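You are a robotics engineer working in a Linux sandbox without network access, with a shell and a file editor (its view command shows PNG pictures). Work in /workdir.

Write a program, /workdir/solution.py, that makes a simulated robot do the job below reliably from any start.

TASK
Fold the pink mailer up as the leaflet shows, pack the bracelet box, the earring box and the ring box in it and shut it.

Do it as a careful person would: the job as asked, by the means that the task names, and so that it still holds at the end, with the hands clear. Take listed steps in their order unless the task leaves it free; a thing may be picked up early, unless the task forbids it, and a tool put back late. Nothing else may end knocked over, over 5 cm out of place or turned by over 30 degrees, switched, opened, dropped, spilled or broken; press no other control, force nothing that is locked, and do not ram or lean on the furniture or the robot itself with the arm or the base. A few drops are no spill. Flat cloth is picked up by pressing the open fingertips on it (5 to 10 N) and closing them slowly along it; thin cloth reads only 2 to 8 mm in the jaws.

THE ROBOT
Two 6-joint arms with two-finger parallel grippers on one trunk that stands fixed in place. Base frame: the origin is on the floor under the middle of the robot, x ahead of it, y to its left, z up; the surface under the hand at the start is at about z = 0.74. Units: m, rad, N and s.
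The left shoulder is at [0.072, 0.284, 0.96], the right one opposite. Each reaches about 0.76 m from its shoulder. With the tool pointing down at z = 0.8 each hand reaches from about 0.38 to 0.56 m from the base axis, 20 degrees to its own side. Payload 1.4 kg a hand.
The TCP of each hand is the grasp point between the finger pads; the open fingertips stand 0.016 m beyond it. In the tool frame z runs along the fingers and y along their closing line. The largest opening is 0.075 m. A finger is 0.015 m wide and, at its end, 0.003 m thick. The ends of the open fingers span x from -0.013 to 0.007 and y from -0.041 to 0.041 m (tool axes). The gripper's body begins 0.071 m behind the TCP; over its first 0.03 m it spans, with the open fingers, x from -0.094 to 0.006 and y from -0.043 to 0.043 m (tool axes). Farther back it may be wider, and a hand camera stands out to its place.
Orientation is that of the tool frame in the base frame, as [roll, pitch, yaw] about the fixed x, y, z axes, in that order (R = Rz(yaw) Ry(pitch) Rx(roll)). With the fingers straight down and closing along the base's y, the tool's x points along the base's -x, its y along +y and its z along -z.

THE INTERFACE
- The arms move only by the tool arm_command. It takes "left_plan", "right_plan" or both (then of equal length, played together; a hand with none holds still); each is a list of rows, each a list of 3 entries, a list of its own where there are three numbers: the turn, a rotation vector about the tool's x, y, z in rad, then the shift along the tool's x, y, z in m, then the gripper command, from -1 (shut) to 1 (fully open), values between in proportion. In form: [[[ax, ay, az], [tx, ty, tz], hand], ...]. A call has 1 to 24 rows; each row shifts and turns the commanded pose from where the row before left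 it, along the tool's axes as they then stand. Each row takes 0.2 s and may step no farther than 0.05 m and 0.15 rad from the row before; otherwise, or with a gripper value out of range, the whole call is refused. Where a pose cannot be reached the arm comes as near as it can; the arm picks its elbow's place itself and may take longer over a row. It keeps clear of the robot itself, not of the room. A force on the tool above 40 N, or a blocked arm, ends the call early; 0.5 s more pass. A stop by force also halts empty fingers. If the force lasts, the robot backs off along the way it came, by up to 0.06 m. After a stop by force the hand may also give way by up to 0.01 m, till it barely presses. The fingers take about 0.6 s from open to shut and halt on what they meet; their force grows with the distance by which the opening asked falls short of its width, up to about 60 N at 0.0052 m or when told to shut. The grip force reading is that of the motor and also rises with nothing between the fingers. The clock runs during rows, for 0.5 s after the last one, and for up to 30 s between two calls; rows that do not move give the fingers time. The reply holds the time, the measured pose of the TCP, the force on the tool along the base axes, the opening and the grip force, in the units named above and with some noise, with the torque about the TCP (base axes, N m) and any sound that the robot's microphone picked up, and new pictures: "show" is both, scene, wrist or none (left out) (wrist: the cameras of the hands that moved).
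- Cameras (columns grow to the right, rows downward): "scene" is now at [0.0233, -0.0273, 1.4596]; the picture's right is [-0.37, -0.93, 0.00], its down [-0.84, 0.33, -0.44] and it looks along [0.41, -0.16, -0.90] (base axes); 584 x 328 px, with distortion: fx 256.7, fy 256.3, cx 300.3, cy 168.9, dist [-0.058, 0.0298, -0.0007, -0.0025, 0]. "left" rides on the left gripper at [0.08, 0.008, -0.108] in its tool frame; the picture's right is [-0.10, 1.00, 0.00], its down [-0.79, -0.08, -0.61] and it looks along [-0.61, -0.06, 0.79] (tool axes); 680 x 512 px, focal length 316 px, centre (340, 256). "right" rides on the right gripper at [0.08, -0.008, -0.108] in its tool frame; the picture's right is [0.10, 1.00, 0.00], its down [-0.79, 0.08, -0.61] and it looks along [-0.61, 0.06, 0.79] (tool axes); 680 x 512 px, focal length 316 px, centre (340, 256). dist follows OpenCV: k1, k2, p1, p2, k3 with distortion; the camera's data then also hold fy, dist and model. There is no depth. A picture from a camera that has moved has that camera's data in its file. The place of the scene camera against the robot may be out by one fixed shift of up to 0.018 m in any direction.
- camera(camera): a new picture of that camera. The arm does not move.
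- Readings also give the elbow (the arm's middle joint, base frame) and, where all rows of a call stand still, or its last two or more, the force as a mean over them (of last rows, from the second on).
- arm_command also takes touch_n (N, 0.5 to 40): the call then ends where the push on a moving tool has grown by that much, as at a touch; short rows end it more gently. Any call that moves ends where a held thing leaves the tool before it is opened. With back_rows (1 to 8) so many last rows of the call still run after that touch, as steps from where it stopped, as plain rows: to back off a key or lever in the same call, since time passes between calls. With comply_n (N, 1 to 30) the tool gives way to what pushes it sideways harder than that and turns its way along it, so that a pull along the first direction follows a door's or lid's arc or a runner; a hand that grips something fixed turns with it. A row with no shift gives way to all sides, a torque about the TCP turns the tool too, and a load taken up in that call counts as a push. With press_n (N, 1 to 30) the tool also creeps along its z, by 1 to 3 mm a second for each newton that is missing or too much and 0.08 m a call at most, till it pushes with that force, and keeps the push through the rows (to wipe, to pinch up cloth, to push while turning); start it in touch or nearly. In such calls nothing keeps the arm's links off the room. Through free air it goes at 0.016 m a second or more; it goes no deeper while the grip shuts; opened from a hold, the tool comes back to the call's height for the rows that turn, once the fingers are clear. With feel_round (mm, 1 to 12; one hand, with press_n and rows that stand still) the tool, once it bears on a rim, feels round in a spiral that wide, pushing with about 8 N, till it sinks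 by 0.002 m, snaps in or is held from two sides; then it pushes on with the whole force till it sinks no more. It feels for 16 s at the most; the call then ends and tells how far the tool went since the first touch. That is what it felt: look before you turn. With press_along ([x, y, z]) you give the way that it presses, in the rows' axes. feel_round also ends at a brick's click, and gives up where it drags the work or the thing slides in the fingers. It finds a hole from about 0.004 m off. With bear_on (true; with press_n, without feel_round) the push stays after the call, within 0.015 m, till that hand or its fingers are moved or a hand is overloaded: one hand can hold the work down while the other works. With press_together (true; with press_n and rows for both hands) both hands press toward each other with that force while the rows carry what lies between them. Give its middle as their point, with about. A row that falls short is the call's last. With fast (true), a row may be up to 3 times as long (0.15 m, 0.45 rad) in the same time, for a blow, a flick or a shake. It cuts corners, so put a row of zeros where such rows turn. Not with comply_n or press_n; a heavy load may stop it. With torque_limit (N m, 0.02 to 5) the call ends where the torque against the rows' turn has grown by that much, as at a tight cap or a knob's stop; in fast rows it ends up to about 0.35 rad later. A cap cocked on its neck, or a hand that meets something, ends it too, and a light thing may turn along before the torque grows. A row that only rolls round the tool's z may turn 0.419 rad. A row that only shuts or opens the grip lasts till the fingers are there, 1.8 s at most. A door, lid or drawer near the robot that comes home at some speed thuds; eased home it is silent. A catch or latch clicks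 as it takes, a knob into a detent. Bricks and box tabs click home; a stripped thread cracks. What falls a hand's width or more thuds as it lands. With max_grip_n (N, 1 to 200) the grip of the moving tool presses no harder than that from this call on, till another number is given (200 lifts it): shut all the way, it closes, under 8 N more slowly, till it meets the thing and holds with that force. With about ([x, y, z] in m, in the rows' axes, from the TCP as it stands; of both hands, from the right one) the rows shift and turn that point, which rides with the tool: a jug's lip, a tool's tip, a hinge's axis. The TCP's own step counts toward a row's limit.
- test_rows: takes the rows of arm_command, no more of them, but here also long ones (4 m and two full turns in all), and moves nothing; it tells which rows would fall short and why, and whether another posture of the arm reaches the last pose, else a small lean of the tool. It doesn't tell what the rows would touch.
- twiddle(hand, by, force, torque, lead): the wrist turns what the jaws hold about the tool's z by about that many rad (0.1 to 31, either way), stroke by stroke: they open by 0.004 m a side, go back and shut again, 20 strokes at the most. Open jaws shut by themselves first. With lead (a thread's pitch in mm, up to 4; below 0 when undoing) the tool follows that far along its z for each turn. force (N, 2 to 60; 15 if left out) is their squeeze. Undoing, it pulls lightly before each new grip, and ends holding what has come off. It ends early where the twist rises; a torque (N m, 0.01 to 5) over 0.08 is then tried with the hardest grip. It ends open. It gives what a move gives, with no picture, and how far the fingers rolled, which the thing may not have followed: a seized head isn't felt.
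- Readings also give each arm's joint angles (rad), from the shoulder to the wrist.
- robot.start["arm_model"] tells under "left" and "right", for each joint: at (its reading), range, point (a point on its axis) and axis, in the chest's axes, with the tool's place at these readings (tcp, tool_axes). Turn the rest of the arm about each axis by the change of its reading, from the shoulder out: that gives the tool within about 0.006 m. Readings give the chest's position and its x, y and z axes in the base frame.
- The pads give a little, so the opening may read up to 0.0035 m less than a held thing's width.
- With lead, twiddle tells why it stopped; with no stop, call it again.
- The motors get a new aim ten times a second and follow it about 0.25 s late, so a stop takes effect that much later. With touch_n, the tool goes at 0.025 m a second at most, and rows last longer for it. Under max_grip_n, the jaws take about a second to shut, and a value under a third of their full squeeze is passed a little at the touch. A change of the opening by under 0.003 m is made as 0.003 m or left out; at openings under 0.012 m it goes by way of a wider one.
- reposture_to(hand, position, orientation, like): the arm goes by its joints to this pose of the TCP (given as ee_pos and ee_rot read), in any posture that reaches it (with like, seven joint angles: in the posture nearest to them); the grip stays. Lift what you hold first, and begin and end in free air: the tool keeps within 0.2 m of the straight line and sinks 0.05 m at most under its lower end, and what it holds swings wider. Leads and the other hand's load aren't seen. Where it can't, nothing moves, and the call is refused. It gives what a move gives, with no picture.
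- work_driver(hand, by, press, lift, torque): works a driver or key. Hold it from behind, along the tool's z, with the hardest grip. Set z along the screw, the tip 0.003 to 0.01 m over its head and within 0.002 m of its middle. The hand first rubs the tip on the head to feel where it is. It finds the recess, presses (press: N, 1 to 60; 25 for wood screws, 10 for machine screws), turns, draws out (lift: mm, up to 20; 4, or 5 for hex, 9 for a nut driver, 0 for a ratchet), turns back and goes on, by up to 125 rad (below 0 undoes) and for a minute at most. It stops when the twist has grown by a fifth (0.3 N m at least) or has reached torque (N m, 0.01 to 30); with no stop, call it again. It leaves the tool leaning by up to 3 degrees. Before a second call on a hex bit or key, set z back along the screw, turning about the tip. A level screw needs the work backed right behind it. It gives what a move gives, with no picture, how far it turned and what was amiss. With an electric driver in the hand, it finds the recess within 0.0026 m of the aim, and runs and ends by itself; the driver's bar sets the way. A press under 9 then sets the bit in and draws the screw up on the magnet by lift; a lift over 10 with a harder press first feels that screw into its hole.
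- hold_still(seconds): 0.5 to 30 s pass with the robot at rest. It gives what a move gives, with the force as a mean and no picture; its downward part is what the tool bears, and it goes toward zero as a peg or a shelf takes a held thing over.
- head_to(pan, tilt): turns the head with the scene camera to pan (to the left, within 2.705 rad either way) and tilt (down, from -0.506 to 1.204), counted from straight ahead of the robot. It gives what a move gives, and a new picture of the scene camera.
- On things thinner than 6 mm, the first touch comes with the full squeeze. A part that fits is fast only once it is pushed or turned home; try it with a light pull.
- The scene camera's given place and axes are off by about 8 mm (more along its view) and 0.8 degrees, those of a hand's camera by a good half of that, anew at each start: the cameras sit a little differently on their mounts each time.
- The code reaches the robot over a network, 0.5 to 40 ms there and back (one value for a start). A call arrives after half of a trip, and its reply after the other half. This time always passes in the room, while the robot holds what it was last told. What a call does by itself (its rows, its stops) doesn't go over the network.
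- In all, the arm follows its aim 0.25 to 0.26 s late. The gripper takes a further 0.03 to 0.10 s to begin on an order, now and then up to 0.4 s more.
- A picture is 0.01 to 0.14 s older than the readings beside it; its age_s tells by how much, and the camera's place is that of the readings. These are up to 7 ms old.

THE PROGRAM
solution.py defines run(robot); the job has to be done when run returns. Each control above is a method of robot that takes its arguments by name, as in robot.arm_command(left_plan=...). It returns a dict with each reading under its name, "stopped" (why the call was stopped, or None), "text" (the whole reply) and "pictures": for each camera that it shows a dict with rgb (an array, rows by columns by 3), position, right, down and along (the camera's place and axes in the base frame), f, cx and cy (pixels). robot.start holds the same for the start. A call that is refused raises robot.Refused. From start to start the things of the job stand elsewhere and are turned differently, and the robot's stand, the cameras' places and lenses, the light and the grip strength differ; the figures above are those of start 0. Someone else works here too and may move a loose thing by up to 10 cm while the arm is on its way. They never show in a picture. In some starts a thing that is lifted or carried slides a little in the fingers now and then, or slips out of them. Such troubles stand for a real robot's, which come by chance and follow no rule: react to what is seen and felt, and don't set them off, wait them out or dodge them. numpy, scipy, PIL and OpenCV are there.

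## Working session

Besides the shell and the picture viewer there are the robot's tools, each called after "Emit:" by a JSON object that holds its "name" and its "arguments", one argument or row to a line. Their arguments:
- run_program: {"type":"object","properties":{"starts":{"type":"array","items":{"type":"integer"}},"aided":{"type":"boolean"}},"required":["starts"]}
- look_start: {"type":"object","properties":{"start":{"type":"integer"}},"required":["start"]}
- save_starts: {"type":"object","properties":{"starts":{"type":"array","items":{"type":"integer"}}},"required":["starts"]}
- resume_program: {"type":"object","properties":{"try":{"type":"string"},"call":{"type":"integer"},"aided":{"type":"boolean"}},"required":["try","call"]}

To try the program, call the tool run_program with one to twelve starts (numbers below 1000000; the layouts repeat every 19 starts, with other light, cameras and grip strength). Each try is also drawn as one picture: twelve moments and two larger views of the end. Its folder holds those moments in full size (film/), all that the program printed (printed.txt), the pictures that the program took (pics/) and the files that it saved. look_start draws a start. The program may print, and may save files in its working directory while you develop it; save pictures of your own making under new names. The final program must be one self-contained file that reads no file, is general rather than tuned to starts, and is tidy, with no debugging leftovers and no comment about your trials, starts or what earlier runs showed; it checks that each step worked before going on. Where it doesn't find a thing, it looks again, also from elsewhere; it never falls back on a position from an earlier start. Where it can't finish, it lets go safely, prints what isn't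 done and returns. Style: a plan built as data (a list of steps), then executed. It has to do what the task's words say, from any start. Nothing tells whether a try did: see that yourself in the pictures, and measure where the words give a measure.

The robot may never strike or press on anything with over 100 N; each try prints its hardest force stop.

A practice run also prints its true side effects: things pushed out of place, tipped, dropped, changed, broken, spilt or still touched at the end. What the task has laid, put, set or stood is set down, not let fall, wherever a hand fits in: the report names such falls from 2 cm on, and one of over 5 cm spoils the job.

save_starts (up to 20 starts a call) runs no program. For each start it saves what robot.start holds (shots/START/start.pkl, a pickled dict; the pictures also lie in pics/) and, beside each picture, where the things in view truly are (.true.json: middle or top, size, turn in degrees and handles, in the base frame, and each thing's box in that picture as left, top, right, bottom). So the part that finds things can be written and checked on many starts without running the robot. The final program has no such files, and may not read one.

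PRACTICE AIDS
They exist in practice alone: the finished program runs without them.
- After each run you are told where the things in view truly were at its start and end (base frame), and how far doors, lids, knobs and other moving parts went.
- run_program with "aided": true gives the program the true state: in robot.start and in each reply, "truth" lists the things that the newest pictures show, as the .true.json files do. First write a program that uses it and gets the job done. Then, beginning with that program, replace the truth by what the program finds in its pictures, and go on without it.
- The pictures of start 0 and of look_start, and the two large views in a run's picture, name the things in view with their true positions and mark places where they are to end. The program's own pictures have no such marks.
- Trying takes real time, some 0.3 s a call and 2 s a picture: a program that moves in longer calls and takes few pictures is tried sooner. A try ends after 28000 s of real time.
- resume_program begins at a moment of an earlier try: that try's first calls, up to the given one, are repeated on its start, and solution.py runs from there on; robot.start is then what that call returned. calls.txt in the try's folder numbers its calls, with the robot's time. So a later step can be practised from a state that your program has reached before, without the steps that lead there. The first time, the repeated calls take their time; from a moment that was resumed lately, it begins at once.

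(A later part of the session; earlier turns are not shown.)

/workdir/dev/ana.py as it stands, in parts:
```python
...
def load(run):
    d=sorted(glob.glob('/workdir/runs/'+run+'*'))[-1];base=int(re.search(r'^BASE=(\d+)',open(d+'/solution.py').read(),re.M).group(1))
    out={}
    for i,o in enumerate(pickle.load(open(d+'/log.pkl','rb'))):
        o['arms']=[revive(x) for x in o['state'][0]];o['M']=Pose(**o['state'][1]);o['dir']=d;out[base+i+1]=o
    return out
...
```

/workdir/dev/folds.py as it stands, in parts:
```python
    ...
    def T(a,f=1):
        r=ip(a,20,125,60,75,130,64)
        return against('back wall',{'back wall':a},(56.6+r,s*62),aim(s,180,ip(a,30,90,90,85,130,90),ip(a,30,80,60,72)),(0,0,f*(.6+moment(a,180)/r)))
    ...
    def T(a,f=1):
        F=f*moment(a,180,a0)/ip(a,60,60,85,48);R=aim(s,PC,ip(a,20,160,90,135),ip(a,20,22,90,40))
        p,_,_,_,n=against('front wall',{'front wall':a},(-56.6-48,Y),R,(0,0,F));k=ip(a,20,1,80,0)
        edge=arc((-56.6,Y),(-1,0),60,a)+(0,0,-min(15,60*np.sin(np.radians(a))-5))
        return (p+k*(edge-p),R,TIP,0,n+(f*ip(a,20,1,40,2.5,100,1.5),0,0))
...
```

```bash
cd /workdir/dev; cat folds.py; cat e30.py; cat e33.py
```

```text
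SHOW='both'
def sweep(g,P,T,stops,by=10,tag='to',step=10):
    last=stops[0]
    for top in stops[1:]:
        n=max(1,round(abs(top-last)/by));W=[T(a) for a in np.linspace(last,top,n+1)[1:]];ways={P:W}
        g.move(ways,step=step,tag='%s%d'%(tag,top),show=SHOW);last=top

BT=135
def dwell(g,t=9):
    g.call('hold_still',seconds=t)
    if not g.quiet: g.look(track=False)
def under_lid(g,P,deep):
    s=P.sign;S=aim(s,180,90,54)
    g.go(P,((182,s*160,70),S,TIP,0),((182,s*145,5),S,TIP,0),((182,s*112,5),S,TIP,0),tag='under',step=20)
    g.go(P,((181,s*110,22),aim(s,180,90,68),TIP,0),((180,s*100,34),aim(s,180,90,80),TIP,0),((179,s*deep,36),None,TIP,0),step=8,tag='in',show=SHOW)
def front_crease(g,P,H):
    s=P.sign
    hold(g,H,-92,s*-40,aim(-s,90,90,35),15)
    under_lid(g,P,75)
    def A(a):
        U={'front wall':a,'back wall':a/8,'lid':a/30};W=unfold(U)['front wall'].inverse();R=aim(s,180,90,80)
        return (W@against('lid',U,(180,s*ip(a,9,75,30,65)),W.rot.T@R)[0],R,TIP,0)
    sweep(g,P,A,(9,58),4,'A',15);sweep(g,P,A,(58,9),6,'A',25)
    g.go(P,((180,s*100,22),aim(s,180,90,68),TIP,0),((182,s*150,20),None,TIP,0),tag='out');unhold(g)
def back_fold(g,P,H):
    s=P.sign
    hold(g,H,-12,s*-15,aim(-s,90,132,34),17)
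    under_lid(g,P,62)
    def T(a,f=1):
        r=ip(a,20,125,60,75,130,64)
        return against('back wall',{'back wall':a},(56.6+r,s*62),aim(s,180,ip(a,30,90,90,85,130,90),ip(a,30,80,60,72)),(0,0,f*(.6+moment(a,180)/r)))
    sweep(g,P,T,(18,50,90,BT),7,'to');dwell(g);sweep(g,P,lambda a:T(a,0),(BT,70),15,'back',20)
    g.go(P,(T(70)[0]+(10,s*100,0),None,TIP,0),tag='out');unhold(g)
def wing_pinch(g,P):
    pinch(g,P,(184,P.sign*81.7),(0,P.sign),aim(P.sign,180,180,10),51.6,show=SHOW)
def front_fold(g,P,H):
    s=P.sign;Y=s*FY;a0=g.angle.get('front wall',22)
    hold(g,H,FX,-s*HY,aim(-s,*HA),17)
    def T(a,f=1):
        F=f*moment(a,180,a0)/ip(a,60,60,85,48);R=aim(s,PC,ip(a,20,160,90,135),ip(a,20,22,90,40))
        p,_,_,_,n=against('front wall',{'front wall':a},(-56.6-48,Y),R,(0,0,F));k=ip(a,20,1,80,0)
        edge=arc((-56.6,Y),(-1,0),60,a)+(0,0,-min(15,60*np.sin(np.radians(a))-5))
        return (p+k*(edge-p),R,TIP,0,n+(f*ip(a,20,1,40,2.5,100,1.5),0,0))
    p,S=T(a0)[:2]
    g.go(P,(p+(-12,0,90),S,TIP,0),(p+(-12,0,0),S,TIP,0),tag='at',show=SHOW)
    sweep(g,P,T,(a0-8,45,90,FT),8);dwell(g);sweep(g,P,lambda a:T(a,0),(FT,68),15,'back',20)
    g.go(P,(T(68)[0]+(-15,s*30,60),None,TIP,0),tag='out')
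FX,FY,FT,HY,HA,PC=12,32,148,22,(120,100,32),90
def ear_fold(g,P,H,end,top=163):
    s=P.sign;e=1 if end=='back' else -1;wall=end+' wall';ear='%s %s ear'%(P.side,end);w0=g.angle[wall];b0=g.angle.get(ear,0)
    def T(b,f=1):
        r=ip(b,0,42,60,41);F=f*moment(b,55,b0)/r;w=w0+ip(b,0,3,40,14,90,8)*(90-w0)/22
        R=aim(s,ip(b,0,255,60,240),ip(b,0,105,100,120,160,130),40) if e>0 else aim(s,265,ip(b,0,60,80,85),40)
        return against(ear,{wall:w,ear:b},(e*(56.6+ip(b,0,24,60,18,160,12)),s*(89.8+r)),R,(0,0,F))
    p,S=T(b0-25)[:2]
    g.go(P,(p+(0,s*50,50),S,TIP,0),(p+(0,s*25,2),S,TIP,0),(p+(0,0,2),S,TIP,0),tag='at',show=SHOW)
    sweep(g,P,T,(b0-25,45,90,top),12);dwell(g);sweep(g,P,lambda b:T(b,0),(top,75),20,'back',20)
    g.go(P,(T(75)[0]+(0,s*50,70),None,TIP,0),tag='out',show=SHOW)
def side_pinch(g,P):
    s=P.sign;pinch(g,P,(0,s*161),(0,s),aim(s,180,180,0),57.8,show=SHOW)
PT=10
def ear_press(g,H):
    s=H.sign;R=aim(s,264,90,40);b0=g.angle['back wall'];ear=H.side+' back ear'
    def T(w,lift=0,N=0,pull=0):
        p=unfold({'back wall':w,ear:86})[ear]@(112,s*(89.8+ED),1.5)
        return (vec(p[0],s*(74-N*.4),p[2]+4+lift),R,TIP,0,(-pull,0,-N))
    g.go(H,T(b0,70),T(b0,8),tag='over',show=SHOW)
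    g.go(H,T(b0),T(b0,0,10),T(80,0,10,1),T(88,0,10,1),None,step=4,tag='load',show=SHOW)
    g.pressed=T;bear(g,H,10,rows=3)
ED=25
def ear_release(g,H):
    T=g.pressed;g.go(H,T(86,0,2),T(82,5),T(82,20),T(82,80),tag='rel',show=SHOW);g.resync(H)
EW=89
def ready(g,*arms,show=None):
    g.move({a:[((-10,a.sign*200,130),None,TIP,None),((-10,a.sign*215,150),aim(a.sign,180,90,25),TIP,None)] for a in arms},step=40,show=show)
    g.resync(*[a for a in arms if getattr(a,'stale',0)])
def ear_turn(g,P,H,top=145):
    s=P.sign;ear=P.side+' front ear';w0=g.angle['front wall'];R0=np.array([(0,-s,0),(0,0,-s),(1,0,0)],float).T
    def T(b,w,op=0,lift=0,f=0):
        U=unfold({'front wall':w,ear:b})[ear]
        return (U@(-56.6-30-lift,s*(89.8+26),1.5),U.rot@R0,TIP,op)
    hold(g,H,0,-s*132,aim(-s,100,95,20),10)
    g.go(P,T(18,w0+1,44,70),T(18,w0+1,44,0),tag='over',show=SHOW)
    g.go(P,T(18,w0+1,0),None,None,max_grip_n=30,tag='grip',show=SHOW)
    g.go(P,T(60,85),T(100,85),T(top,85),step=10,tag='turn',show=SHOW);dwell(g)
    g.go(P,T(110,86),T(88,86),step=10,tag='back',show=SHOW)
    g.go(P,T(88,86,24),None,None,T(88,86,24,60),max_grip_n=200,tag='off',show=SHOW)
EN=14


PALM=vec(6,0,-62)
def side_path(g,P):
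    s=P.sign;n=P.side;i0=g.angle.get(n+' inner wall',15)
    def T(a):
        """a: direction of the inner wall, 0 flat, 270 home"""
        o=ip(a,i0,0,60,30,105,60,150,88,170,90);t=ip(a,i0,0,60,7,105,12,150,20,170,24);A={n+' outer wall':o,n+' wall top':t,n+' inner wall':a-o-t}
        lean=ip(a,30,54,100,45,150,25,200,18,240,3);R=turn((1,0,0),-s*lean)@ry(-ip(a,30,0,150,25,215,48))@DOWN
        rho=ip(a,30,50,100,44);F=ip(a,i0,0,60,1.5,170,2);X=ip(a,100,-6,200,20)
        at=lambda w:against(n+' inner wall',A,(X,s*(161+rho)),R,(0,0,F),w,-s)
        return at(min(ip(a,70,0,140,75),max(0,(96.3+ip(a,170,16,200,3)-abs(at(0)[0][1]))/np.cos(np.radians(lean))-3) if a>150 else 99))
    return T,i0
def side_raise(g,P,H):
    s=P.sign;T,i0=side_path(g,P);hold(g,H,-5,-s*35,aim(-s,100,95,27),10)
    S=T(i0)[1];p=vec(-6,s*224,5)
    g.go(P,(p+(0,s*10,60),S,TIP,0),(p,S,TIP,0),(p-(0,s*14,0),S,TIP,0,(0,-s,0)),step=15,tag='at',show=SHOW)
    sweep(g,P,T,(i0+5,105,170),8)
def side_close(g,P,release=None):
    s=P.sign;T,_=side_path(g,P);sweep(g,P,T,(174,205,236),6,step=5)
    Q=ry(-48)@DOWN;at=lambda z:vec(-38,s*89.5,z)
    g.go(P,(at(71),Q,PALM,None),(at(71),Q,PALM,0),None,None,None,max_grip_n=30,tag='squeeze',show=SHOW)
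    for attempt in range(3):
        g.go(P,(at(71),Q,PALM,15),None,(at(67),Q,PALM,15),None,tag='fork',show=SHOW)
        g.go(P,(at(67),Q,PALM,0),None,None,None,max_grip_n=9,tag='close',show=SHOW)
        if release and not attempt: release()
        for F in(14,22,28,34,40):
            o=g.go(P,(at(64),Q,PALM,0,(0,0,-F)),None,tag='F%d'%F,show=SHOW)
            if 'click' in o['text'] or o['stopped'] or P.force[2]>34: break
        g.go(P,(at(69),Q,PALM,0))
        if 'click' in o['text']: break
    g.go(P,(at(69),Q,PALM,50),None,None,(at(150),Q,PALM,50),tag='up',show=SHOW)
    if 'click' not in o['text']: raise Trouble('no click')
LOCAL=dict(mailer=(330,0,-10),rest={'right lid wing':17,'right inner wall':18,'left inner wall':18});VIEWS=((250,15),)
def run(robot):
    global SHOW
    SHOW='scene';g=Rig(robot);L,R=g.arms;g.track()
    g.quiet=True;front_crease(g,R,L);g.track();g.quiet=False;back_fold(g,R,L);g.quiet=True;ready(g,L,R);g.track()
    grasp_side(g,L);carry(g,on_table(400,0,0));release_side(g);ready(g,L);g.track()
    g.quiet=False;front_fold(g,R,L);g.quiet=True;unhold(g);ready(g,L,R);g.angle.update({'front wall':82,'back wall':80});g.track()
    for P,H in((R,L),(L,R)):
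        hold(g,H,0,H.sign*45,aim(H.sign,100,95,27))
        g.quiet=False;ear_fold(g,P,H,'back',142);g.quiet=True;ready(g,P);unhold(g);g.track()
        ear_turn(g,P,H);unhold(g);ready(g,P,H);g.track()
LOCAL=dict(mailer=(400,0,0),rest={'right lid wing':18,'back wall':79,'lid':-15,'front wall':83,'right inner wall':20,'left inner wall':20,'right front ear':85,'left front ear':85,'right back ear':85,'left back ear':85});VIEWS=((180,5),(270,5))
def run(robot):
    global SHOW
    g=Rig(robot);L,R=g.arms;g.angle={'back wall':70,'lid':-13,'front wall':83};g.track();SHOW='scene'
    side_raise(g,R,L);unhold(g);ear_press(g,L);side_close(g,R,lambda:ear_release(g,L));ready(g,L,R);g.track()
    side_raise(g,L,R);side_close(g,L);unhold(g);ready(g,L,R,show='both')
```

```bash
cd /workdir/dev; cat sim.py; cat loc.py mk.py flt f2 ana.py
```

```text
# my own rough model of the robot and the blank, for planning
import mujoco,pickle,numpy as np,cv2
from scipy.spatial import ConvexHull
from scipy.spatial.transform import Rotation as Rot
import core; from core import *
exec(open('/workdir/dev/panels.py').read())
S=lambda a:' '.join('%.6g'%v for v in np.ravel(a))
def box(x0,x1,y0,y1,z0,z1): return np.array([(x,y,z) for x in(x0,x1) for y in(y0,y1) for z in(z0,z1)],float)
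def rod(a,b,r):
    d=unit(b-a);u=unit(np.cross(d,(.3,.5,.8)));v=np.cross(d,u);t=np.linspace(0,2*np.pi,10)[:-1]
    ring=r*(np.outer(np.cos(t),u)+np.outer(np.sin(t),v));return np.r_[a+ring,b+ring]
def sl(z,x0,x1,t): return [(x,y,z) for x in(x0,x1) for y in(0,t)]
FING=[np.array(sl(16,-6,6,3)+sl(4,-13,6.5,5),float),np.array(sl(4,-13,6.5,5)+sl(-25,-41,7,12),float),np.array(sl(-25,-41,7,12)+sl(-45,-74,7,22)+sl(-62,-94,7,22),float)]
STIFF={'front wall':20,'back wall':20,'lid':18,'tuck flap':17,'ear':6.0,'wing':11,'wall top':19}
PARTS=('body','motor','cam','wrist','wrist2','p1','m1','p2','m2')
class Refused(Exception): pass
class Sim:
    Refused=Refused
    def __init__(s,mailer=(380,0,0),rest={},muf=.8,muc=.5,err=0,seed=0,latched=(),neg=-170,boxes=(),upper={},top=14.5,hard=.03):
        STIFF['wall top']=top;s.hard=hard
        st=pickle.load(open('/workdir/shots/13/start.pkl','rb'));s.start=st;s.rng=np.random.default_rng(seed);s.err=err
        core.Arm.SAG=np.zeros(6);s.arms={k:Arm(k,st) for k in('left','right')};meshes=[];s.shapes={}
        def geom(name,v,fr,col,ct=1,ca=1,mass=0,pr=0):
            meshes.append(f'<mesh name="{name}" vertex="{S(v/1e3)}"/>');s.shapes[name]=(v,ConvexHull(v).simplices,col)
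            return f'<geom name="{name}" type="mesh" mesh="{name}" friction="{fr} .002 0" contype="{ct}" conaffinity="{ca}" mass="{mass}" priority="{pr}"/>'
        W='';act='';eq=''
        for k,a in s.arms.items():
            K=k[0].upper();ct,ca=(2,5) if k=='left' else (4,3);P=a.points;T=a.tool;col=(200,160,120) if k=='left' else (120,180,120)
            G=lambda n,v,fr=.6:geom(K+n,v,fr,col,ct,ca,pr=2)
            cen=np.r_[(P[:4]+P[1:5])/2,[P[5],T@(-40,0,-100)]]
            for j in range(6):
                W+=f'<body name="{K}{j}" gravcomp="1"><inertial pos="{S(cen[j]/1e3)}" mass="{max(.2,a.MASSES[j])}" diaginertia=".002 .002 .002"/><joint name="{K}{j}" pos="{S(P[j]/1e3)}" axis="{S(a.axes[j])}" armature="{.03 if j<3 else .004}" damping="{(6,12,6,.9,.8,.4)[j]}" frictionloss="{(.3,.8,.35,.06,.05,.04)[j]}" solimpfriction=".99 .999 .001" solreffriction=".004 1"/>'
                act+=f'<position joint="{K}{j}" kp="{(100,250,100,20,17,10)[j]}"/>'
                if j==1: W+=G('upper',rod(P[1],P[2],38))
                if j==2: W+=G('fore',rod(P[2]+(P[3]-P[2])*.1,P[3],35))
                if j==3: W+=G('wrist',rod(P[3]-a.axes[3]*35,P[3]+a.axes[3]*35,32))+G('wrist2',rod(P[4]-a.axes[4]*10,P[4]+a.axes[4]*70,30))
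            W+=G('body',T@box(-94,6,-47,47,-85,-62))+G('motor',T@rod(vec(-44,0,-85),vec(-44,0,-195),28))+G('cam',T@(box(-21,21,-21,21,-21,21)@ry(-37).T+(88,8*a.sign,-118)))+G('bar',T@rod(vec(-20,0,-140),vec(80,0,-140),7))
            for n,g in(('p',1),('m',-1)):
                W+=f'<body name="{K}{n}" gravcomp="1"><inertial pos="{S(T@(0,0,-40)/1e3)}" mass=".1" diaginertia="1e-4 1e-4 1e-4"/><joint name="{K}{n}" type="slide" axis="{S(T.rot[:,1]*g)}" range="0 .0375" armature=".5" damping="60" solreflimit=".004 1"/>'
                W+=''.join(G(n+str(i),T@(f*(1,g,1)),muf) for i,f in enumerate(FING))+'</body>'
            act+=f'<position joint="{K}p" kp="40000" forcerange="-120 120"/>';eq+=f'<joint joint1="{K}p" joint2="{K}m" solref=".003 1" solimp=".99 .999 .001"/>'
            W+='</body>'*6
        def panel(n):
            par,c,u,o=PANELS[n];v=np.array([(x,y,z) for x,y in o for z in(0,3)]);area=ConvexHull(o).volume
            if n.endswith('ear'): v[:,0]=np.sign(v[:,0])*np.maximum(abs(v[:,0]),60.2)
            k=next((v_ for k_,v_ in STIFF.items() if n.endswith(k_)),12.3)*.0573
            j='<freejoint/>' if not par else f'<joint name="{n}" pos="{S(c/1e3)}" axis="{S(np.cross(u,UP))}" stiffness="{k}" damping="{k*.012}" frictionloss="{k*.01}" solimpfriction=".9999 .9999 .001" solreffriction=".004 1" armature="5e-5" range="{np.radians(neg)} 3" solreflimit=".004 1"/>'
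            return f'<body name="{n}">'+j+geom(n,v,muc,(190,150,240),mass=area*6e-7*(1.5 if not par else 1))+''.join(panel(m) for m in PANELS if PANELS[m][0]==n)+'</body>'
        W+=panel('base')+geom('table',box(180,900,-600,600,700,740),.65,(150,200,220),pr=1)
        for i,(sz,at) in enumerate(boxes): W+=f'<body pos="{S(np.array(at)/1e3)}"><freejoint/>'+geom('box%d'%i,box(*np.outer(sz,(-.5,.5)).ravel()),.5,(200,200,0),mass=.03)+'</body>'
        ex=""+"".join(f'<exclude body1="base" body2="{d} inner wall"/>' for d in('left','right'))
        s.m=m=mujoco.MjModel.from_xml_string(f'<mujoco><compiler angle="radian"/><option timestep=".001" integrator="implicitfast" cone="elliptic" impratio="10"/><default><geom solref=".003 1" solimp=".97 .995 .001"/></default><asset>{"".join(meshes)}</asset><worldbody>{W}</worldbody><contact>{ex}</contact><equality>{eq}</equality><actuator>{act}</actuator></mujoco>')
        s.d=d=mujoco.MjData(m);s.d2=mujoco.MjData(m);s.names=[n for n in PANELS if n!='base'];s.hq=np.array([m.joint(n).qposadr[0] for n in s.names]);s.bq=m.jnt_qposadr[m.body('base').jntadr[0]]
        M=on_table(*mailer);d.qpos[s.bq:s.bq+7]=np.r_[M.at/1e3,Rot.from_matrix(M.rot).as_quat(scalar_first=True)]
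        r0=np.array([rest.get(n,0) for n in s.names],float);d.qpos[s.hq]=np.radians(r0);s.hj=np.array([m.joint(n).id for n in s.names]);s.hd=m.jnt_dofadr[s.hj];s.k0=m.jnt_stiffness[s.hj].copy();s.c=np.where(r0>75,.65,.55);s.set=np.array([upper.get(n,r) for n,r in zip(s.names,r0)],float)/s.c;s.worn=abs(s.set);s.latched=set(latched);s.cmd={};s.shots=[];s.touch={};s.peak=np.zeros(len(s.hq));s.off={}
        for i,(k,a) in enumerate(s.arms.items()):
            q=a.solve(Pose((250,a.sign*380,976),DOWN),a.joints)[0];s.cmd[k]=[a.chain(q)[0],q,75.];s.off[k]=s.rng.normal(size=6)*err*vec(.12,.1,.12,.15,.15,.3)
            d.qpos[8*i:8*i+8]=np.r_[np.radians(q-a.zero+s.off[k]),.0375,.0375];d.ctrl[7*i:7*i+7]=d.qpos[8*i:8*i+7]
        s.run(300);s.start=dict(st,**s.reply(),local=s);s.start['pictures']=st['pictures'];s.touch={}
    def run(s,n,goal=None):
        m,d=s.m,s.d
        if goal is not None: d.ctrl[6::7]=np.where(goal[6::7]>d.qpos[6:16:8],np.maximum(d.ctrl[6::7],d.qpos[6:16:8]),d.ctrl[6::7])
        c0=d.ctrl.copy();f=np.zeros(6)
        for i in range(0,n,10):
            if goal is not None:
                c=c0+(goal-c0)*(i+10)/n;c[6::7]=d.ctrl[6::7]+np.clip(goal[6::7]-d.ctrl[6::7],-.0007,.0007);d.ctrl[:]=c
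            q=d.qpos[s.hq];y=.216;s.peak=np.maximum(s.peak,np.degrees(q))
            qd=np.degrees(q);s.set=np.where(qd-10.5>s.set,qd-10.5,np.where(qd+10.5<s.c*s.set*.5,(qd+10.5)/np.where(qd>-10.5,s.c*.5,1),s.set));s.worn=np.maximum(s.worn,abs(s.set));s.c=np.minimum(.65,s.c+.00012*((s.set>3)&(qd>s.set+5)))
            band=.6+.059*s.worn;kk=s.k0*(10.5+s.hard*s.worn)/(10.5+(1-s.c)*s.worn+2*band-1.2)
            m.qpos_spring[s.hq]=np.radians(s.c*s.set-np.sign(s.set)*(band-.6));m.jnt_stiffness[s.hj]=kk;m.dof_frictionloss[s.hd]=kk*np.radians(band)
            for side in('left','right'):
                ix=[s.names.index(side+n) for n in(' outer wall',' wall top',' inner wall')]
                if side not in s.latched and q[ix[1]]+q[ix[2]]+q[ix[0]]>4.67 and q[ix[1]]>1.4: s.latched.add(side);s.heard='heard: click, click'
                if side in s.latched:
                    m.qpos_spring[s.hq[ix]]=np.radians([89.6,84,95.5])
                    for j in ix: m.joint(s.names[j]).stiffness=6;m.joint(s.names[j]).damping=.1
            mujoco.mj_step(m,d,10)
            if i%50==0:
                for j in range(d.ncon):
                    a,b=sorted((m.geom(d.contact[j].geom1).name,m.geom(d.contact[j].geom2).name))
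                    if a=='table' or b=='table' and a[0] not in 'LR': continue
                    mujoco.mj_contactForce(m,d,j,f)
                    if f[0]>.3: s.touch[a,b]=max(s.touch.get((a,b),0),f[0])
    def reply(s):
        d=s.d;o=dict(stopped=None,text='',pictures={},time_s=d.time,dry2=1)
        for i,(k,a) in enumerate(s.arms.items()):
            q=np.degrees(d.qpos[8*i:8*i+6])+a.zero-s.off[k];T,P,A=a.chain(q);J=np.r_[np.cross(A,(T.at-P)/1e3).T,A.T]
            o.update({k+'_ee_pos':T.at/1e3,k+'_ee_rot':Rot.from_matrix(T.rot).as_euler('xyz'),k+'_joint angles':np.insert(np.radians(q),2,0),k+'_width':2*d.qpos[8*i+6],k+'_wrist_force':-np.linalg.solve(J.T,d.actuator_force[7*i:7*i+6])[:3],k+'_torque':-np.linalg.solve(J.T,d.actuator_force[7*i:7*i+6])[3:],k+'_grip_force':-d.actuator_force[7*i+6]/2})
        R=d.body('base').xmat.reshape(3,3)
        o['truth']=[dict(name='pink mailer',centre=d.body('base').xpos.copy(),yaw=np.degrees(np.arctan2(R[1,0],R[0,0]))-90,tilt=np.degrees(np.arccos(min(1,R[2,2]))))]+[dict(name='pink mailer '+n,now=np.degrees(d.qpos[j]),pivot=d.xanchor[s.m.joint(n).id].copy()) for n,j in zip(s.names,s.hq)]
        return o
    def reposture_to(s,hand,position,orientation,like):
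        T=Pose(1e3*np.array(position),Rot.from_euler('xyz',orientation).as_matrix());a=s.arms[hand];i=list(s.arms).index(hand);q=a.solve(T,s.cmd[hand][1])[0];s.cmd[hand][:2]=T,q
        goal=s.d.ctrl.copy();goal[7*i:7*i+6]=np.radians(q-a.zero+s.off[hand]);s.run(500,goal);return s.reply()
    bear={};heard=''
    def arm_command(s,show=None,max_grip_n=None,press_n=None,bear_on=False,**kw):
        s.bear={k:v for k,v in s.bear.items() if k+'_plan' not in kw}
        if press_n: s.bear.update({k:(press_n+2,s.cmd[k][0].rot@np.array(kw['press_along'])) for k in s.arms if k+'_plan' in kw})
        o=s.rows(show,max_grip_n,**kw)
        if press_n and not bear_on: s.bear={k:v for k,v in s.bear.items() if k+'_plan' not in kw}
        return o
    def rows(s,show,max_grip_n,**kw):
        n=max(len(kw.get(k+'_plan',[])) for k in s.arms);text=''
        for r in range(n):
            goal=s.d.ctrl.copy();shut=False
            for i,(k,a) in enumerate(s.arms.items()):
                if k in s.bear:
                    s.cmd[k][0]=s.cmd[k][0].shifted(s.bear[k][1]*np.clip(.2*(s.bear[k][0]+s.reply()[k+'_wrist_force']@s.bear[k][1]),-4,4));s.cmd[k][1]=a.solve(*s.cmd[k][:2])[0];goal[7*i:7*i+6]=np.radians(s.cmd[k][1]-a.zero+s.off[k])
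                if k+'_plan' in kw:
                    if max_grip_n and (s.cmd[k][2]>0 or 2*max_grip_n>-s.m.actuator_forcerange[7*i+6,0]): s.m.actuator_forcerange[7*i+6]=(-2*min(60,max_grip_n),120)
                    t,sh,g=kw[k+'_plan'][r];assert np.linalg.norm(t)<=.15 and np.linalg.norm(sh)<=.05
                    T=s.cmd[k][0]@Pose(1e3*np.array(sh),exp_rot(np.degrees(t)));q,e=a.solve(T,s.cmd[k][1]);w=(g+1)*37.5
                    shut|=w!=s.cmd[k][2] and np.linalg.norm(sh)<1e-5 and np.linalg.norm(t)<1e-4;s.cmd[k]=[T,q,w]
                    if e>2: text='out of reach'
                    goal[7*i:7*i+7]=np.r_[np.radians(q-a.zero+s.off[k]),(w if w else -5)/2e3]
            s.run(700 if shut else 200,goal)
            s.d2.qpos[:]=s.d.qpos;s.d2.qpos[:6]=goal[:6];s.d2.qpos[8:14]=goal[7:13];mujoco.mj_kinematics(s.m,s.d2)
            for nm,(v,_,_) in s.shapes.items():
                if nm[0] in'LR' and nm[1:] not in('upper','fore'):
                    b=s.d2.body(s.m.geom(nm).bodyid[0]);w=v@b.xmat.reshape(3,3).T+b.xpos*1e3;cam=nm[1:] in('cam','bar');w=w[w[:,2]<(845 if cam else 890)]
                    if len(w) and w[:,0].min()<(156 if cam else 184): s.touch[nm,'KEEP']=max(s.touch.get((nm,'KEEP'),0),(156 if cam else 184)-w[:,0].min())
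            near=min((1e3*mujoco.mj_geomDistance(s.m,s.d2,s.m.geom('L'+a).id,s.m.geom('R'+b).id,.03,None) or 30,a,b) for a in PARTS for b in PARTS)
            if near[0]<20: s.touch['L'+near[1],'R'+near[2]+'!']=max(s.touch.get(('L'+near[1],'R'+near[2]+'!'),0),20-near[0])
        s.run(400,goal);o=s.reply();o['text']=text+s.heard;s.heard=''
        if show: s.snap()
        return o
    def camera(s,camera): return s.reply()
    def hold_still(s,seconds): s.run(int(min(seconds,10)*1000));return s.reply()
    def head_to(s,**k): return s.reply()
    def contacts(s):
        ab=lambda n:n if n[0] in 'LR' else ''.join(w[0] for w in n.split()) if ' ' in n else n
        t=' '.join('%s~%s:%.0f'%(ab(a),ab(b),f) for (a,b),f in sorted(s.touch.items()));s.touch={};return t
    def snap(s,tag=''):
        tri=[];d=s.d
        for n,(v,fs,col) in s.shapes.items():
            if n in('table','plate') or n[1:] in('upper','fore','wrist','wrist2'): continue
            b=d.body(s.m.geom(n).bodyid[0]);w=v@b.xmat.reshape(3,3).T+b.xpos*1e3;tri+=[(w[f],col) for f in fs]
        s.shots.append((tri,d.body('base').xpos*1e3))
    def picture(s,views=((200,30),),size=230,span=380,cols=6):
        ims=[];c=s.shots[0][1]+(0,0,70)
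        for i,(tri,_) in enumerate(s.shots):
            col_=[]
            for az,el in views:
                e=rz(az)@ry(-el)@vec(1,0,0);r=unit(np.cross(UP,e));R=np.array([r,np.cross(r,e),e]);im=np.full((size,size,3),235,np.uint8);zb=np.full((size,size),-1e9)
                for w,col in tri:
                    p=(w-c)@R.T*size/span;p[:,:2]+=size/2;n=np.cross(p[1]-p[0],p[2]-p[0])
                    if abs(n[2])<1e-6: continue
                    mk=np.zeros((size,size),np.uint8);cv2.fillConvexPoly(mk,(p[:,:2]*16).astype(np.int32),1,shift=4);y,x=np.nonzero(mk)
                    z=np.clip(p[0,2]-(n[0]*(x-p[0,0])+n[1]*(y-p[0,1]))/n[2],p[:,2].min(),p[:,2].max());ok=z>zb[y,x];zb[y[ok],x[ok]]=z[ok]
                    im[y[ok],x[ok]]=np.array(col)*(.5+.5*abs(unit(n)@unit(vec(.4,-.6,.7))))
                col_.append(im)
            im=np.vstack(col_);cv2.putText(im,str(i),(3,14),0,.5,(0,0,0),1);ims.append(im)
        cols=min(cols,len(ims));ims+=[ims[0]*0]*(-len(ims)%cols)
        cv2.imwrite('/tmp/a.png',np.vstack([np.hstack(ims[i:i+cols]) for i in range(0,len(ims),cols)]))
#!/usr/bin/env python3
# loc.py exp.py [key=value ...]: run an experiment on my own model
import sys,os,time,numpy as np
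from sim import *
src=open('core.py').read()+open('panels.py').read()+open('devlib.py').read()+open('folds.py').read()+'STATE=None\nBASE=0\n'+open(sys.argv[1]).read()
G={};exec(compile(src,'exp','exec'),G);G['Arm'].SAG=np.zeros(6)
kw=dict(G.get('LOCAL',{}));views=G.get('VIEWS',((200,30),))
for a in sys.argv[2:]:
    k,v=a.split('=',1)
    if k.isupper(): G[k]=eval(v)
    else: kw[k]=eval(v)
os.chdir('/tmp');t=time.time();r=Sim(**kw)
try: G['run'](r)
finally:
    if r.shots: r.picture(G.get('VIEWS',views))
    print('end',G['angles'](r.reply()),'sim %.0fs real %.0fs'%(r.d.time,time.time()-t))
#!/usr/bin/env python3
# mk.py exp.py [run call]
import sys,glob,pickle,base64,re,py_compile
src=open('core.py').read()+open('panels.py').read()+open('devlib.py').read()+open('folds.py').read()
state='STATE=None\nBASE=0\n'
if len(sys.argv)>2:
    d=sorted(glob.glob('/workdir/runs/'+sys.argv[2]+'*'))[-1];n=int(sys.argv[3])
    log=pickle.load(open(d+'/log.pkl','rb'));base=int(re.search(r'^BASE=(\d+)',open(d+'/solution.py').read(),re.M).group(1))
    st=log[n-base-1]['state']
    src=src.replace("""[Arm(k,robot.start) for k in('left','right')] if STATE is None else pickle.loads(base64.b64decode(STATE))[0]""","""[revive(d) for d in pickle.loads(base64.b64decode(STATE))[0]]""").replace("s.mailer=pickle.loads(base64.b64decode(STATE))[1]","s.mailer=Pose(**pickle.loads(base64.b64decode(STATE))[1])")
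    state='STATE=%r\nBASE=%d\ndef revive(d):\n    a=Arm.__new__(Arm);a.__dict__={k:(Pose(**v) if isinstance(v,dict) else v) for k,v in d.items()};return a\n'%(base64.b64encode(pickle.dumps(st)),n)
    print(d.split('/')[-1],n)
open('../solution.py','w').write(src+state+open(sys.argv[1]).read());py_compile.compile('../solution.py',doraise=True)
#!/bin/bash
sed -E 's/ w-?0//g; s/[LR][pm]0~base:[0-9]*//g; s/ M[0-9,-]* -?[0-9]* t0/&/; s/  +/ /g' | cut -c1-${1:-230}
#!/bin/bash
sed 's/Rw=1. //; s/Li=[12]. //; s/ M4.* t0//; s/lid=-1. //; s/L[bf]e=[0-9]* //g; s/L[pm].~l.e:[0-9]* //g; s/r.e~row:[0-3] *//g' | ./flt ${1:-260}
import pickle,glob,re,numpy as np,core
from core import *
exec(open('/workdir/dev/panels.py').read())
np.set_printoptions(precision=1,suppress=True,linewidth=200)
def revive(d):
    a=Arm.__new__(Arm);a.__dict__={k:(Pose(**v) if isinstance(v,dict) else v) for k,v in d.items()};return a
def load(run):
    d=sorted(glob.glob('/workdir/runs/'+run+'*'))[-1];base=int(re.search(r'^BASE=(\d+)',open(d+'/solution.py').read(),re.M).group(1))
    out={}
    for i,o in enumerate(pickle.load(open(d+'/log.pkl','rb'))):
        o['arms']=[revive(x) for x in o['state'][0]];o['M']=Pose(**o['state'][1]);o['dir']=d;out[base+i+1]=o
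    return out
def ik(a,T,q):
    q=q.copy()
    for _ in range(8):
        b,P,A=a.chain(q);q=q+np.linalg.solve(np.r_[np.radians(np.cross(A,b.at-P)).T,A.T],b.change_to(T))
    return q
```

```bash
cd /workdir; cat runs/060_start13/printed.txt | cut -c1-260
```

```text
246 look Lbe=85 Lfe=85 Li=20 Rbe=85 Rfe=86 Ri=20 Rw=19 M411,-18,742 5 t0
248 hold l(-10,39,3) e(-5,4,-4) F(1,2,13) w0   
249 at r(-7,-209,5) e(-1,1,0) F(4,-3,-2) w0 Lbe=85 Lfe=85 Li=20 Rfe=86 Ri=20 b=69 f=83 M411,-18,741 5 t0  
250 to105 r(-7,-116,104) e(-2,2,0) F(6,-3,-2) w38 Lbe=85 Lfe=85 Rbe=85 Rfe=86 Ri=40 Ro=57 Rt=10 b=69 f=83 M411,-18,741 5 t0  
251 to170 r(5,-50,76) e(-7,-2,-5) F(3,0,0) w67 Lbe=85 Lfe=85 Rbe=96 Rfe=105 Ri=59 Ro=92 Rt=22 b=69 f=82 M411,-18,741 5 t0  
255 over l(53,74,74) e(0,0,0) F(0,1,3) w0 Lbe=85 Lfe=85 Rbe=94 Rfe=97 Ri=60 Ro=91 Rt=21 b=69 lid=-16 M412,-17,741 6 t0  
256 load l(26,72,55) e(-8,2,-7) F(4,2,8) w0 Lbe=90 Lfe=85 Rbe=90 Rfe=90 Ri=61 Ro=90 Rt=22 Rw=8 b=91 M412,-17,741 6 t0  
257 hold l(25,72,54) e(-8,2,-8) F(1,2,13) w0   
258 to205 r(18,-51,53) e(-2,-2,-2) F(0,-1,5) w50 Lbe=92 Lfe=85 Rbe=90 Rfe=90 Ri=98 Ro=90 Rt=21 Rw=5 b=92 M412,-17,741 6 t0  
259 to236 r(21,-64,35) e(1,-2,0) F(-3,-1,2) w35 Lbe=92 Lfe=85 Rbe=90 Rfe=90 Ri=127 Ro=90 Rt=20 Rw=6 b=92 M412,-17,741 6 t0  
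260 squeeze r(-36,-89,73) e(2,1,2) F(-2,-2,6) w9 Lbe=92 Lfe=85 Rbe=90 Rfe=90 Ri=125 Ro=91 Rt=53 Rw=8 b=92 M412,-17,741 6 t0  
261 fork r(-36,-88,70) e(2,2,3) F(-1,0,4) w15 Lbe=92 Lfe=85 Rbe=90 Rfe=90 Ri=121 Ro=90 Rt=51 Rw=8 b=92 M412,-17,741 6 t0  
262 close r(-36,-89,69) e(2,1,2) F(0,0,4) w10 Lbe=92 Lfe=85 Rbe=90 Rfe=90 Ri=122 Ro=90 Rt=56 Rw=9 b=92 M412,-17,741 6 t0  
263 rel l(37,75,139) e(-3,1,-5) F(0,-2,-3) w0 Rbe=90 Rfe=90 Ri=121 Ro=90 Rt=58 Rw=10 b=91 f=83 lid=-17 M413,-17,742 5 t1  
265 F14 r(-39,-90,63) e(-1,-1,-1) F(-8,0,22) w8 Rbe=90 Rfe=90 Ri=120 Ro=90 Rt=60 Rw=10 b=91 f=83 lid=-17 M413,-17,743 5 t1  
266 F22 r(-40,-91,61) e(-2,-1,-3) F(-6,-2,24) w8 Rbe=90 Rfe=90 Ri=120 Ro=90 Rt=60 Rw=10 b=91 f=83 lid=-17 M414,-17,743 5 t1  
267 F28 r(-43,-93,57) e(-5,-4,-7) F(1,3,24) w8 Rbe=90 Rfe=90 Ri=119 Ro=90 Rt=60 Rw=13 b=91 f=83 lid=-17 M414,-17,744 5 t2  
268 F34 r(-45,-93,55) e(-7,-3,-9) F(5,1,29) w8 Lbe=85 Rbe=90 Rfe=90 Ri=119 Ro=90 Rt=61 Rw=13 b=91 f=83 lid=-17 M414,-17,745 5 t2  
269 F40 r(-35,-88,65) e(3,1,1) F(-1,-2,11) w8 Lbe=85 Rbe=90 Rfe=90 Ri=118 Ro=90 Rt=61 Rw=13 b=91 f=83 lid=-17 M420,-14,750 5 t5 stopped in row 2 (right hand): the force on the tool passed its limit at 43 N (the readings are from after the stop); the commande 
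270  r(-35,-87,68) e(3,2,-1) F(1,-1,3) w8   
271 fork r(-41,-91,64) e(-3,-1,-3) F(-3,-2,12) w15 Lbe=85 Rbe=90 Rfe=90 Ri=113 Ro=90 Rt=60 Rw=13 b=83 f=83 lid=-17 M411,-22,742 5 t0  
272 close r(-41,-91,64) e(-3,-1,-3) F(1,0,9) w9 Lbe=85 Rbe=90 Rfe=90 Ri=114 Ro=90 Rt=65 Rw=13 b=83 f=83 lid=-17 M410,-21,741 5 t0  
273 F14 r(-45,-93,59) e(-7,-3,-5) F(0,1,26) w9 Lbe=85 Rbe=90 Rfe=90 Ri=105 Ro=90 Rt=76 Rw=13 b=83 f=83 lid=-17 M409,-20,742 6 t0  
274 F22 r(-48,-93,55) e(-10,-3,-9) F(2,0,26) w9 Lbe=85 Rbe=90 Rfe=90 Ri=101 Ro=90 Rt=80 Rw=13 b=83 f=83 lid=-17 M409,-20,743 6 t1  
275 F28 r(-49,-94,53) e(-11,-5,-11) F(5,1,27) w9 Lbe=85 Rbe=90 Rfe=90 Ri=96 Ro=90 Rt=85 Rw=13 b=86 f=87 lid=-17 M409,-21,744 6 t2 heard: click, click 
276  r(-40,-91,64) e(-2,-1,-5) F(5,1,1) w9   
277 up r(-39,-90,65) e(-1,0,-85) F(0,0,1) w49 Rbe=90 Rfe=90 Ri=94 Ro=90 Rt=86 Rw=13 b=88 f=88 lid=-17 M410,-20,741 5 t0 right hand out of reach, approached as far as the arm can: row 1 (row 1: the arm can't take that pose from this posture; short by  
Traceback (most recent call last):
  File "solution.py", line 680, in run
    side_raise(g,R,L);unhold(g);ear_press(g,L);side_close(g,R,lambda:ear_release(g,L));ready(g,L,R);g.track()
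                                               ~~~~~~~~~~^^^^^^^^^^^^^^^^^^^^^^^^^^^^^
  File "solution.py", line 670, in side_close
    g.go(P,(at(69),Q,PALM,50),None,None,(at(150),Q,PALM,50),tag='up',show=SHOW)
    ~~~~^^^^^^^^^^^^^^^^^^^^^^^^^^^^^^^^^^^^^^^^^^^^^^^^^^^^^^^^^^^^^^^^^^^^^^^
  File "solution.py", line 430, in go
    def go(s,arm,*way,**kw): return s.move({arm:way},**kw)
                                    ~~~~~~^^^^^^^^^^^^^^^^
  File "solution.py", line 423, in move
    if 'out of reach' in ex and not s.local: raise Trouble('short')
                                             ^^^^^^^^^^^^^^^^^^^^^^
<run_path>.Trouble: short
```

```bash
cd /workdir; cat runs/057_start13/printed.txt | cut -c1-200 | tail -22; diff runs/057_start13/solution.py runs/060_start13/solution.py | cut -c1-220 | grep -v STATE | head -60; ls -la --time-style=full-iso runs/060_start13 runs/059_start13 | head -30
```

```text
268 look Lbe=91 Lfe=85 Rbe=90 Rfe=90 Ri=122 Ro=90 Rt=54 b=92 lid=-17 M416,-19,741 8 t0
269 sq r(-40,-90,67) e(-2,-1,1) F(-6,-2,5) w9 Lbe=90 Lfe=85 Lw=-2 Rbe=90 Rfe=90 Ri=121 Ro=90 Rt=58 b=92 lid=-17 M419,-20,741 10 t0  
    [90.5, 58.0, 121.1] 269.6 0.0093 8.5
270 up l(24,104,129) e(-1,1,-5) F(2,-2,-2) w0 Lbe=85 Lfe=85 Rbe=90 Rfe=90 Ri=120 Ro=90 Rt=60 Rw=10 b=91 f=82 M422,-19,741 9 t0  
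    [90.4, 59.7, 119.8] 269.9 0.009 7.4
272 look Lbe=85 Lfe=85 Rbe=90 Rfe=90 Ri=120 Ro=90 Rt=60 Rw=10 b=91 f=82 M422,-19,741 9 t0
273 F12 r(-44,-91,62) e(-6,-1,-1) F(-10,0,28) w9 Lbe=85 Lfe=85 Rbe=90 Rfe=90 Ri=112 Ro=90 Rt=68 Rw=13 b=91 f=82 M424,-18,742 9 t1  
    [90.1, 68.2, 111.8] 270.1 0.009 7.8
274 F20 r(-48,-92,56) e(-10,-3,-7) F(-4,1,28) w9 Lbe=85 Lfe=85 Rbe=90 Rfe=90 Ri=103 Ro=90 Rt=77 Rw=14 b=91 f=83 M424,-18,744 9 t1  
    [90.0, 77.0, 103.3] 270.3 0.0093 9.4
275 F28 r(-50,-93,54) e(-12,-3,-9) F(-1,2,32) w9 Lbe=85 Lfe=85 Rbe=90 Rfe=90 Ri=99 Ro=90 Rt=81 Rw=14 b=91 f=83 M423,-18,744 10 t2 heard: click, click 
    [89.9, 81.1, 99.3] 270.3 0.0093 8.9
276 ease r(-39,-91,67) e(-1,-1,-1) F(3,2,-4) w9 Lbe=85 Lfe=85 Rbe=90 Rfe=90 Ri=96 Ro=90 Rt=84 Rw=14 b=91 f=88 M426,-19,743 10 t1  
    [89.6, 84.4, 96.0] 270.0 0.0093 9.1
277 open r(-38,-89,68) e(0,0,0) F(-1,-1,-1) w40 Lbe=85 Lfe=85 Rbe=90 Rfe=90 Ri=96 Ro=90 Rt=83 Rw=14 b=91 f=88 M426,-19,741 10 t0  
    [89.6, 83.2, 96.1] 268.9 0.0402 0.1
278 up r(-38,-90,148) e(0,0,-2) F(0,-1,-4) w40 Lbe=85 Lfe=85 Rbe=90 Rfe=90 Ri=96 Ro=90 Rt=83 Rw=14 b=91 lid=-17 M426,-19,741 10 t0  
    [89.6, 83.2, 96.1] 268.9 0.0402 0.1
333c333
< import pickle, base64, sys, time
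---
> import re, pickle, base64, sys, time
398,400c398,401
<         P=s.poses(ways,step,twist);n=len(next(iter(P.values())))
<         for i in range(0,n,24):
<             args=dict(kw)
---
>         P=s.poses(ways,step,twist);aims={a:s.aims[a] for a in ways};n=len(next(iter(P.values())))
>         nxt=0
>         while nxt<n:
>             i=nxt;nxt=i+24;args=dict(kw)
417a419,421
>             if o['stopped'] and 'held thing left' in ex and not kw.get('carrying'):
>                 nxt=min(n-1,i+int(re.search(r'in row (\d+)',ex).group(1))-1);s.aims.update(aims);s.stops_=getattr(s,'stops_',0)+1
>                 if s.stops_<40: continue
546c550
<     H,p,T=g.held;g.held=None;q=g.quiet;g.quiet=True;g.go(H,(p+18*UP,T,TIP,0),(p+15*UP-35*T[:,2],T,TIP,0));g.resync(H);g.quiet=q
---
>     H,p,T=g.held;g.held=None;q=g.quiet;g.quiet=True;g.go(H,(p+18*UP,T,TIP,0),(p+15*UP-35*T[:,2],T,TIP,0),(p+65*UP-35*T[:,2],T,TIP,0));g.resync(H);g.quiet=q
608,628d611
< def side_path(g,P):
<     s=P.sign;n=P.side;i0=g.angle.get(n+' inner wall',15)
<     def T(a):
<         """a: direction of the inner wall, 0 flat, 270 home"""
<         o=ip(a,i0,0,60,30,105,60,150,88,170,90);t=ip(a,i0,0,60,7,105,15,150,27,190,48,270,90);A={n+' outer wall':o,n+' wall top':t,n+' inner wall':a-o-t}
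<         lean=ip(a,30,54,100,45,150,25,200,22,250,6,270,0);R=turn((1,0,0),-s*lean)@ry(-ip(a,30,0,150,22))@DOWN
<         rho=ip(a,30,50,100,44,180,42,270,40);F=ip(a,i0,0,60,1.5,170,2,230,1,270,0)
<         p=against(n+' inner wall',A,(-6,s*(161+rho)),R,(0,0,F),0,-s)
<         w=min(ip(a,70,0,140,75),max(0,(96.3+ip(a,170,16,200,0)-abs(p[0][1]))/np.cos(np.radians(lean))-3) if a>150 else 99)
<         return against(n+' inner wall',A,(-6,s*(161+rho)),R,(0,0,F),w,-s)
<     return T,i0
< def side_raise(g,P,H):
<     s=P.sign;T,i0=side_path(g,P)
<     hold(g,H,-5,-s*35,aim(-s,100,95,27),10)
<     S=T(i0)[1];p=vec(-6,s*224,5)
<     g.go(P,(p+(0,s*10,60),S,TIP,0),(p,S,TIP,0),(p-(0,s*14,0),S,TIP,0,(0,-s,0)),step=15,tag='at',show=SHOW)
<     sweep(g,P,T,(i0+5,105,170),8)
< def side_close(g,P):
<     T,_=side_path(g,P);sweep(g,P,T,(174,200,230,262),6,step=5)
<     p=T(268);g.go(P,(p[0]+(0,P.sign*5,0),p[1],TIP,0),None,None,None,max_grip_n=25,tag='squeeze',show=SHOW)
<     g.go(P,(None,None,TIP,30),None,None,(p[0]-90*p[1][:,2]+(0,P.sign*5,0),None,TIP,30),max_grip_n=200,tag='off',show=SHOW)
630c613
<     s=H.sign;R=aim(s,270,90,40);b0=g.angle['back wall'];ear=H.side+' back ear'
---
>     s=H.sign;R=aim(s,264,90,40);b0=g.angle['back wall'];ear=H.side+' back ear'
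638,644d620
< def side_fold(g,P,top=12):
<     s=P.sign;n=P.side
<     def T(a):
<         A={n+' outer wall':90,n+' wall top':top,n+' inner wall':a-90-top};lean=ip(a,150,25,200,22,240,4,270,0);R=turn((1,0,0),-s*lean)@ry(-22)@DOWN
<         at=lambda w:against(n+' inner wall',A,(-6,s*(161+44)),R,(0,0,2),w,-s)
<         return at(min(75,(96.3+ip(a,170,16,200,3)-abs(at(0)[0][1]))/np.cos(np.radians(lean))-3))
<     sweep(g,P,T,(174,205,236),6,step=5);return T(236)
664,691c640,673
< def side_leave(g,P):
<     T,_=side_path(g,P);p=T(110);g.go(P,T(140),p,(p[0]+(0,P.sign*50,0),p[1],TIP,30),step=20,tag='leave',show=SHOW)
< #      outer top inner rho gap Bz  side down
< ROLL=[(88,12,66,42,4,52,0,2),(89,4,36,30,0,52,4,0),(90,4,30,RHO:=12,0,52,4,0),(91,10,46,RHO,4,52,5,5),(91,30,52,RHO,4,50,6,10),(91,50,58,RHO,3,48,4,13),
runs/059_start13:
total 1592
drwxr-xr-x  4 agent agent    4096 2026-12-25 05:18:23.033642550 +0000 .
drwxr-xr-x 64 agent agent    4096 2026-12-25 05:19:45.841645577 +0000 ..
-rw-r--r--  1 agent agent    6634 1970-01-01 00:00:00.000000000 +0000 calls.txt
drwxr-xr-x  2 agent agent    4096 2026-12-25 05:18:23.025642550 +0000 film
-rw-r--r--  1 agent agent 1251314 1970-01-01 00:00:00.000000000 +0000 film.png
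-rw-r--r--  1 agent agent  295238 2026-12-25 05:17:46.866754569 +0000 log.pkl
drwxr-xr-x  2 agent agent    4096 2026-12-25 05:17:45.642317332 +0000 pics
-rw-r--r--  1 agent agent    4540 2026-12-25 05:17:45.684118680 +0000 printed.txt
-rw-r--r--  1 agent agent   41780 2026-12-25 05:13:23.042238164 +0000 solution.py

runs/060_start13:
total 1364
drwxr-xr-x  4 agent agent    4096 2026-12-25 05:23:15.033653223 +0000 .
drwxr-xr-x 64 agent agent    4096 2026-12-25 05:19:45.841645577 +0000 ..
-rw-r--r--  1 agent agent    6325 1970-01-01 00:00:00.000000000 +0000 calls.txt
drwxr-xr-x  2 agent agent    4096 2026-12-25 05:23:15.005653222 +0000 film
-rw-r--r--  1 agent agent 1105556 1970-01-01 00:00:00.000000000 +0000 film.png
-rw-r--r--  1 agent agent  210947 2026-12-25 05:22:29.417651555 +0000 log.pkl
drwxr-xr-x  2 agent agent    4096 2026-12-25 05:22:29.394046719 +0000 pics
-rw-r--r--  1 agent agent    4354 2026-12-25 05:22:29.433651556 +0000 printed.txt
-rw-r--r--  1 agent agent   42050 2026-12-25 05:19:45.853909237 +0000 solution.py
```

```bash
cd /workdir/dev; python3 - <<'E'
from ana import *
L=load('060')
for k in range(258,277):
    o=L[k];T={t['name'][12:]:t.get('now') for t in o.get('truth',[])}
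    print(k,round(o['right_width']*1e3,1),o['right_grip_force'],[T.get('right '+n) for n in('outer wall','wall top','inner wall')],T.get('back wall'),T.get('front wall'),T.get('right back ear'),T.get('right front ear'))
E
ls /workdir/runs/060_start13/pics | tail -20
```

```text
258 49.8 0.3 [90.3, 20.9, 98.0] 91.7 None 89.9 89.9
259 35.1 0.0 [90.1, 20.5, 127.0] 91.6 None 89.6 89.6
260 9.0 30.2 [90.6, 53.2, 124.8] 91.5 None 90.0 90.0
261 14.7 0.4 [90.4, 51.4, 121.3] 91.5 None 89.9 89.9
262 9.9 6.4 [90.4, 56.0, 121.8] 91.5 None 90.1 90.0
263 8.4 30.0 [90.4, 58.4, 121.1] 91.4 82.7 89.9 89.9
264 8.4 30.5 [90.4, 58.5, 121.0] 91.4 82.7 89.9 89.9
265 8.4 30.5 [90.4, 59.5, 120.0] 91.4 82.7 89.9 89.9
266 8.4 30.0 [90.4, 60.1, 119.5] 91.4 82.7 89.9 89.9
267 8.4 30.5 [90.4, 60.4, 119.2] 91.4 82.7 89.9 89.9
268 8.4 31.0 [90.4, 60.7, 118.9] 91.4 82.7 89.9 89.9
269 8.4 30.1 [90.4, 61.3, 118.3] 91.4 82.7 89.9 89.9
270 8.4 30.0 [90.4, 61.2, 118.4] 91.4 82.7 89.9 89.9
271 15.0 0.5 [89.8, 60.5, 113.3] 83.3 82.7 89.5 89.5
272 9.0 6.1 [90.4, 65.3, 114.5] 82.7 82.7 90.0 90.0
273 9.3 6.1 [90.0, 75.6, 104.6] 82.8 82.8 89.6 89.6
274 9.3 6.7 [90.0, 79.5, 100.8] 83.2 83.2 89.6 89.6
275 9.3 7.5 [89.6, 84.6, 95.8] 86.5 86.8 89.5 89.5
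276 9.3 6.7 [89.8, 87.1, 93.4] 87.6 87.7 89.5 89.5
321_scene.json
321_scene.png
322_scene.json
322_scene.png
323_scene.json
323_scene.png
324_scene.json
324_scene.png
326_scene.json
326_scene.png
327_scene.json
327_scene.png
328_scene.json
328_scene.png
329_scene.json
329_scene.png
330_scene.json
330_scene.png
332_scene.json
332_scene.png
```

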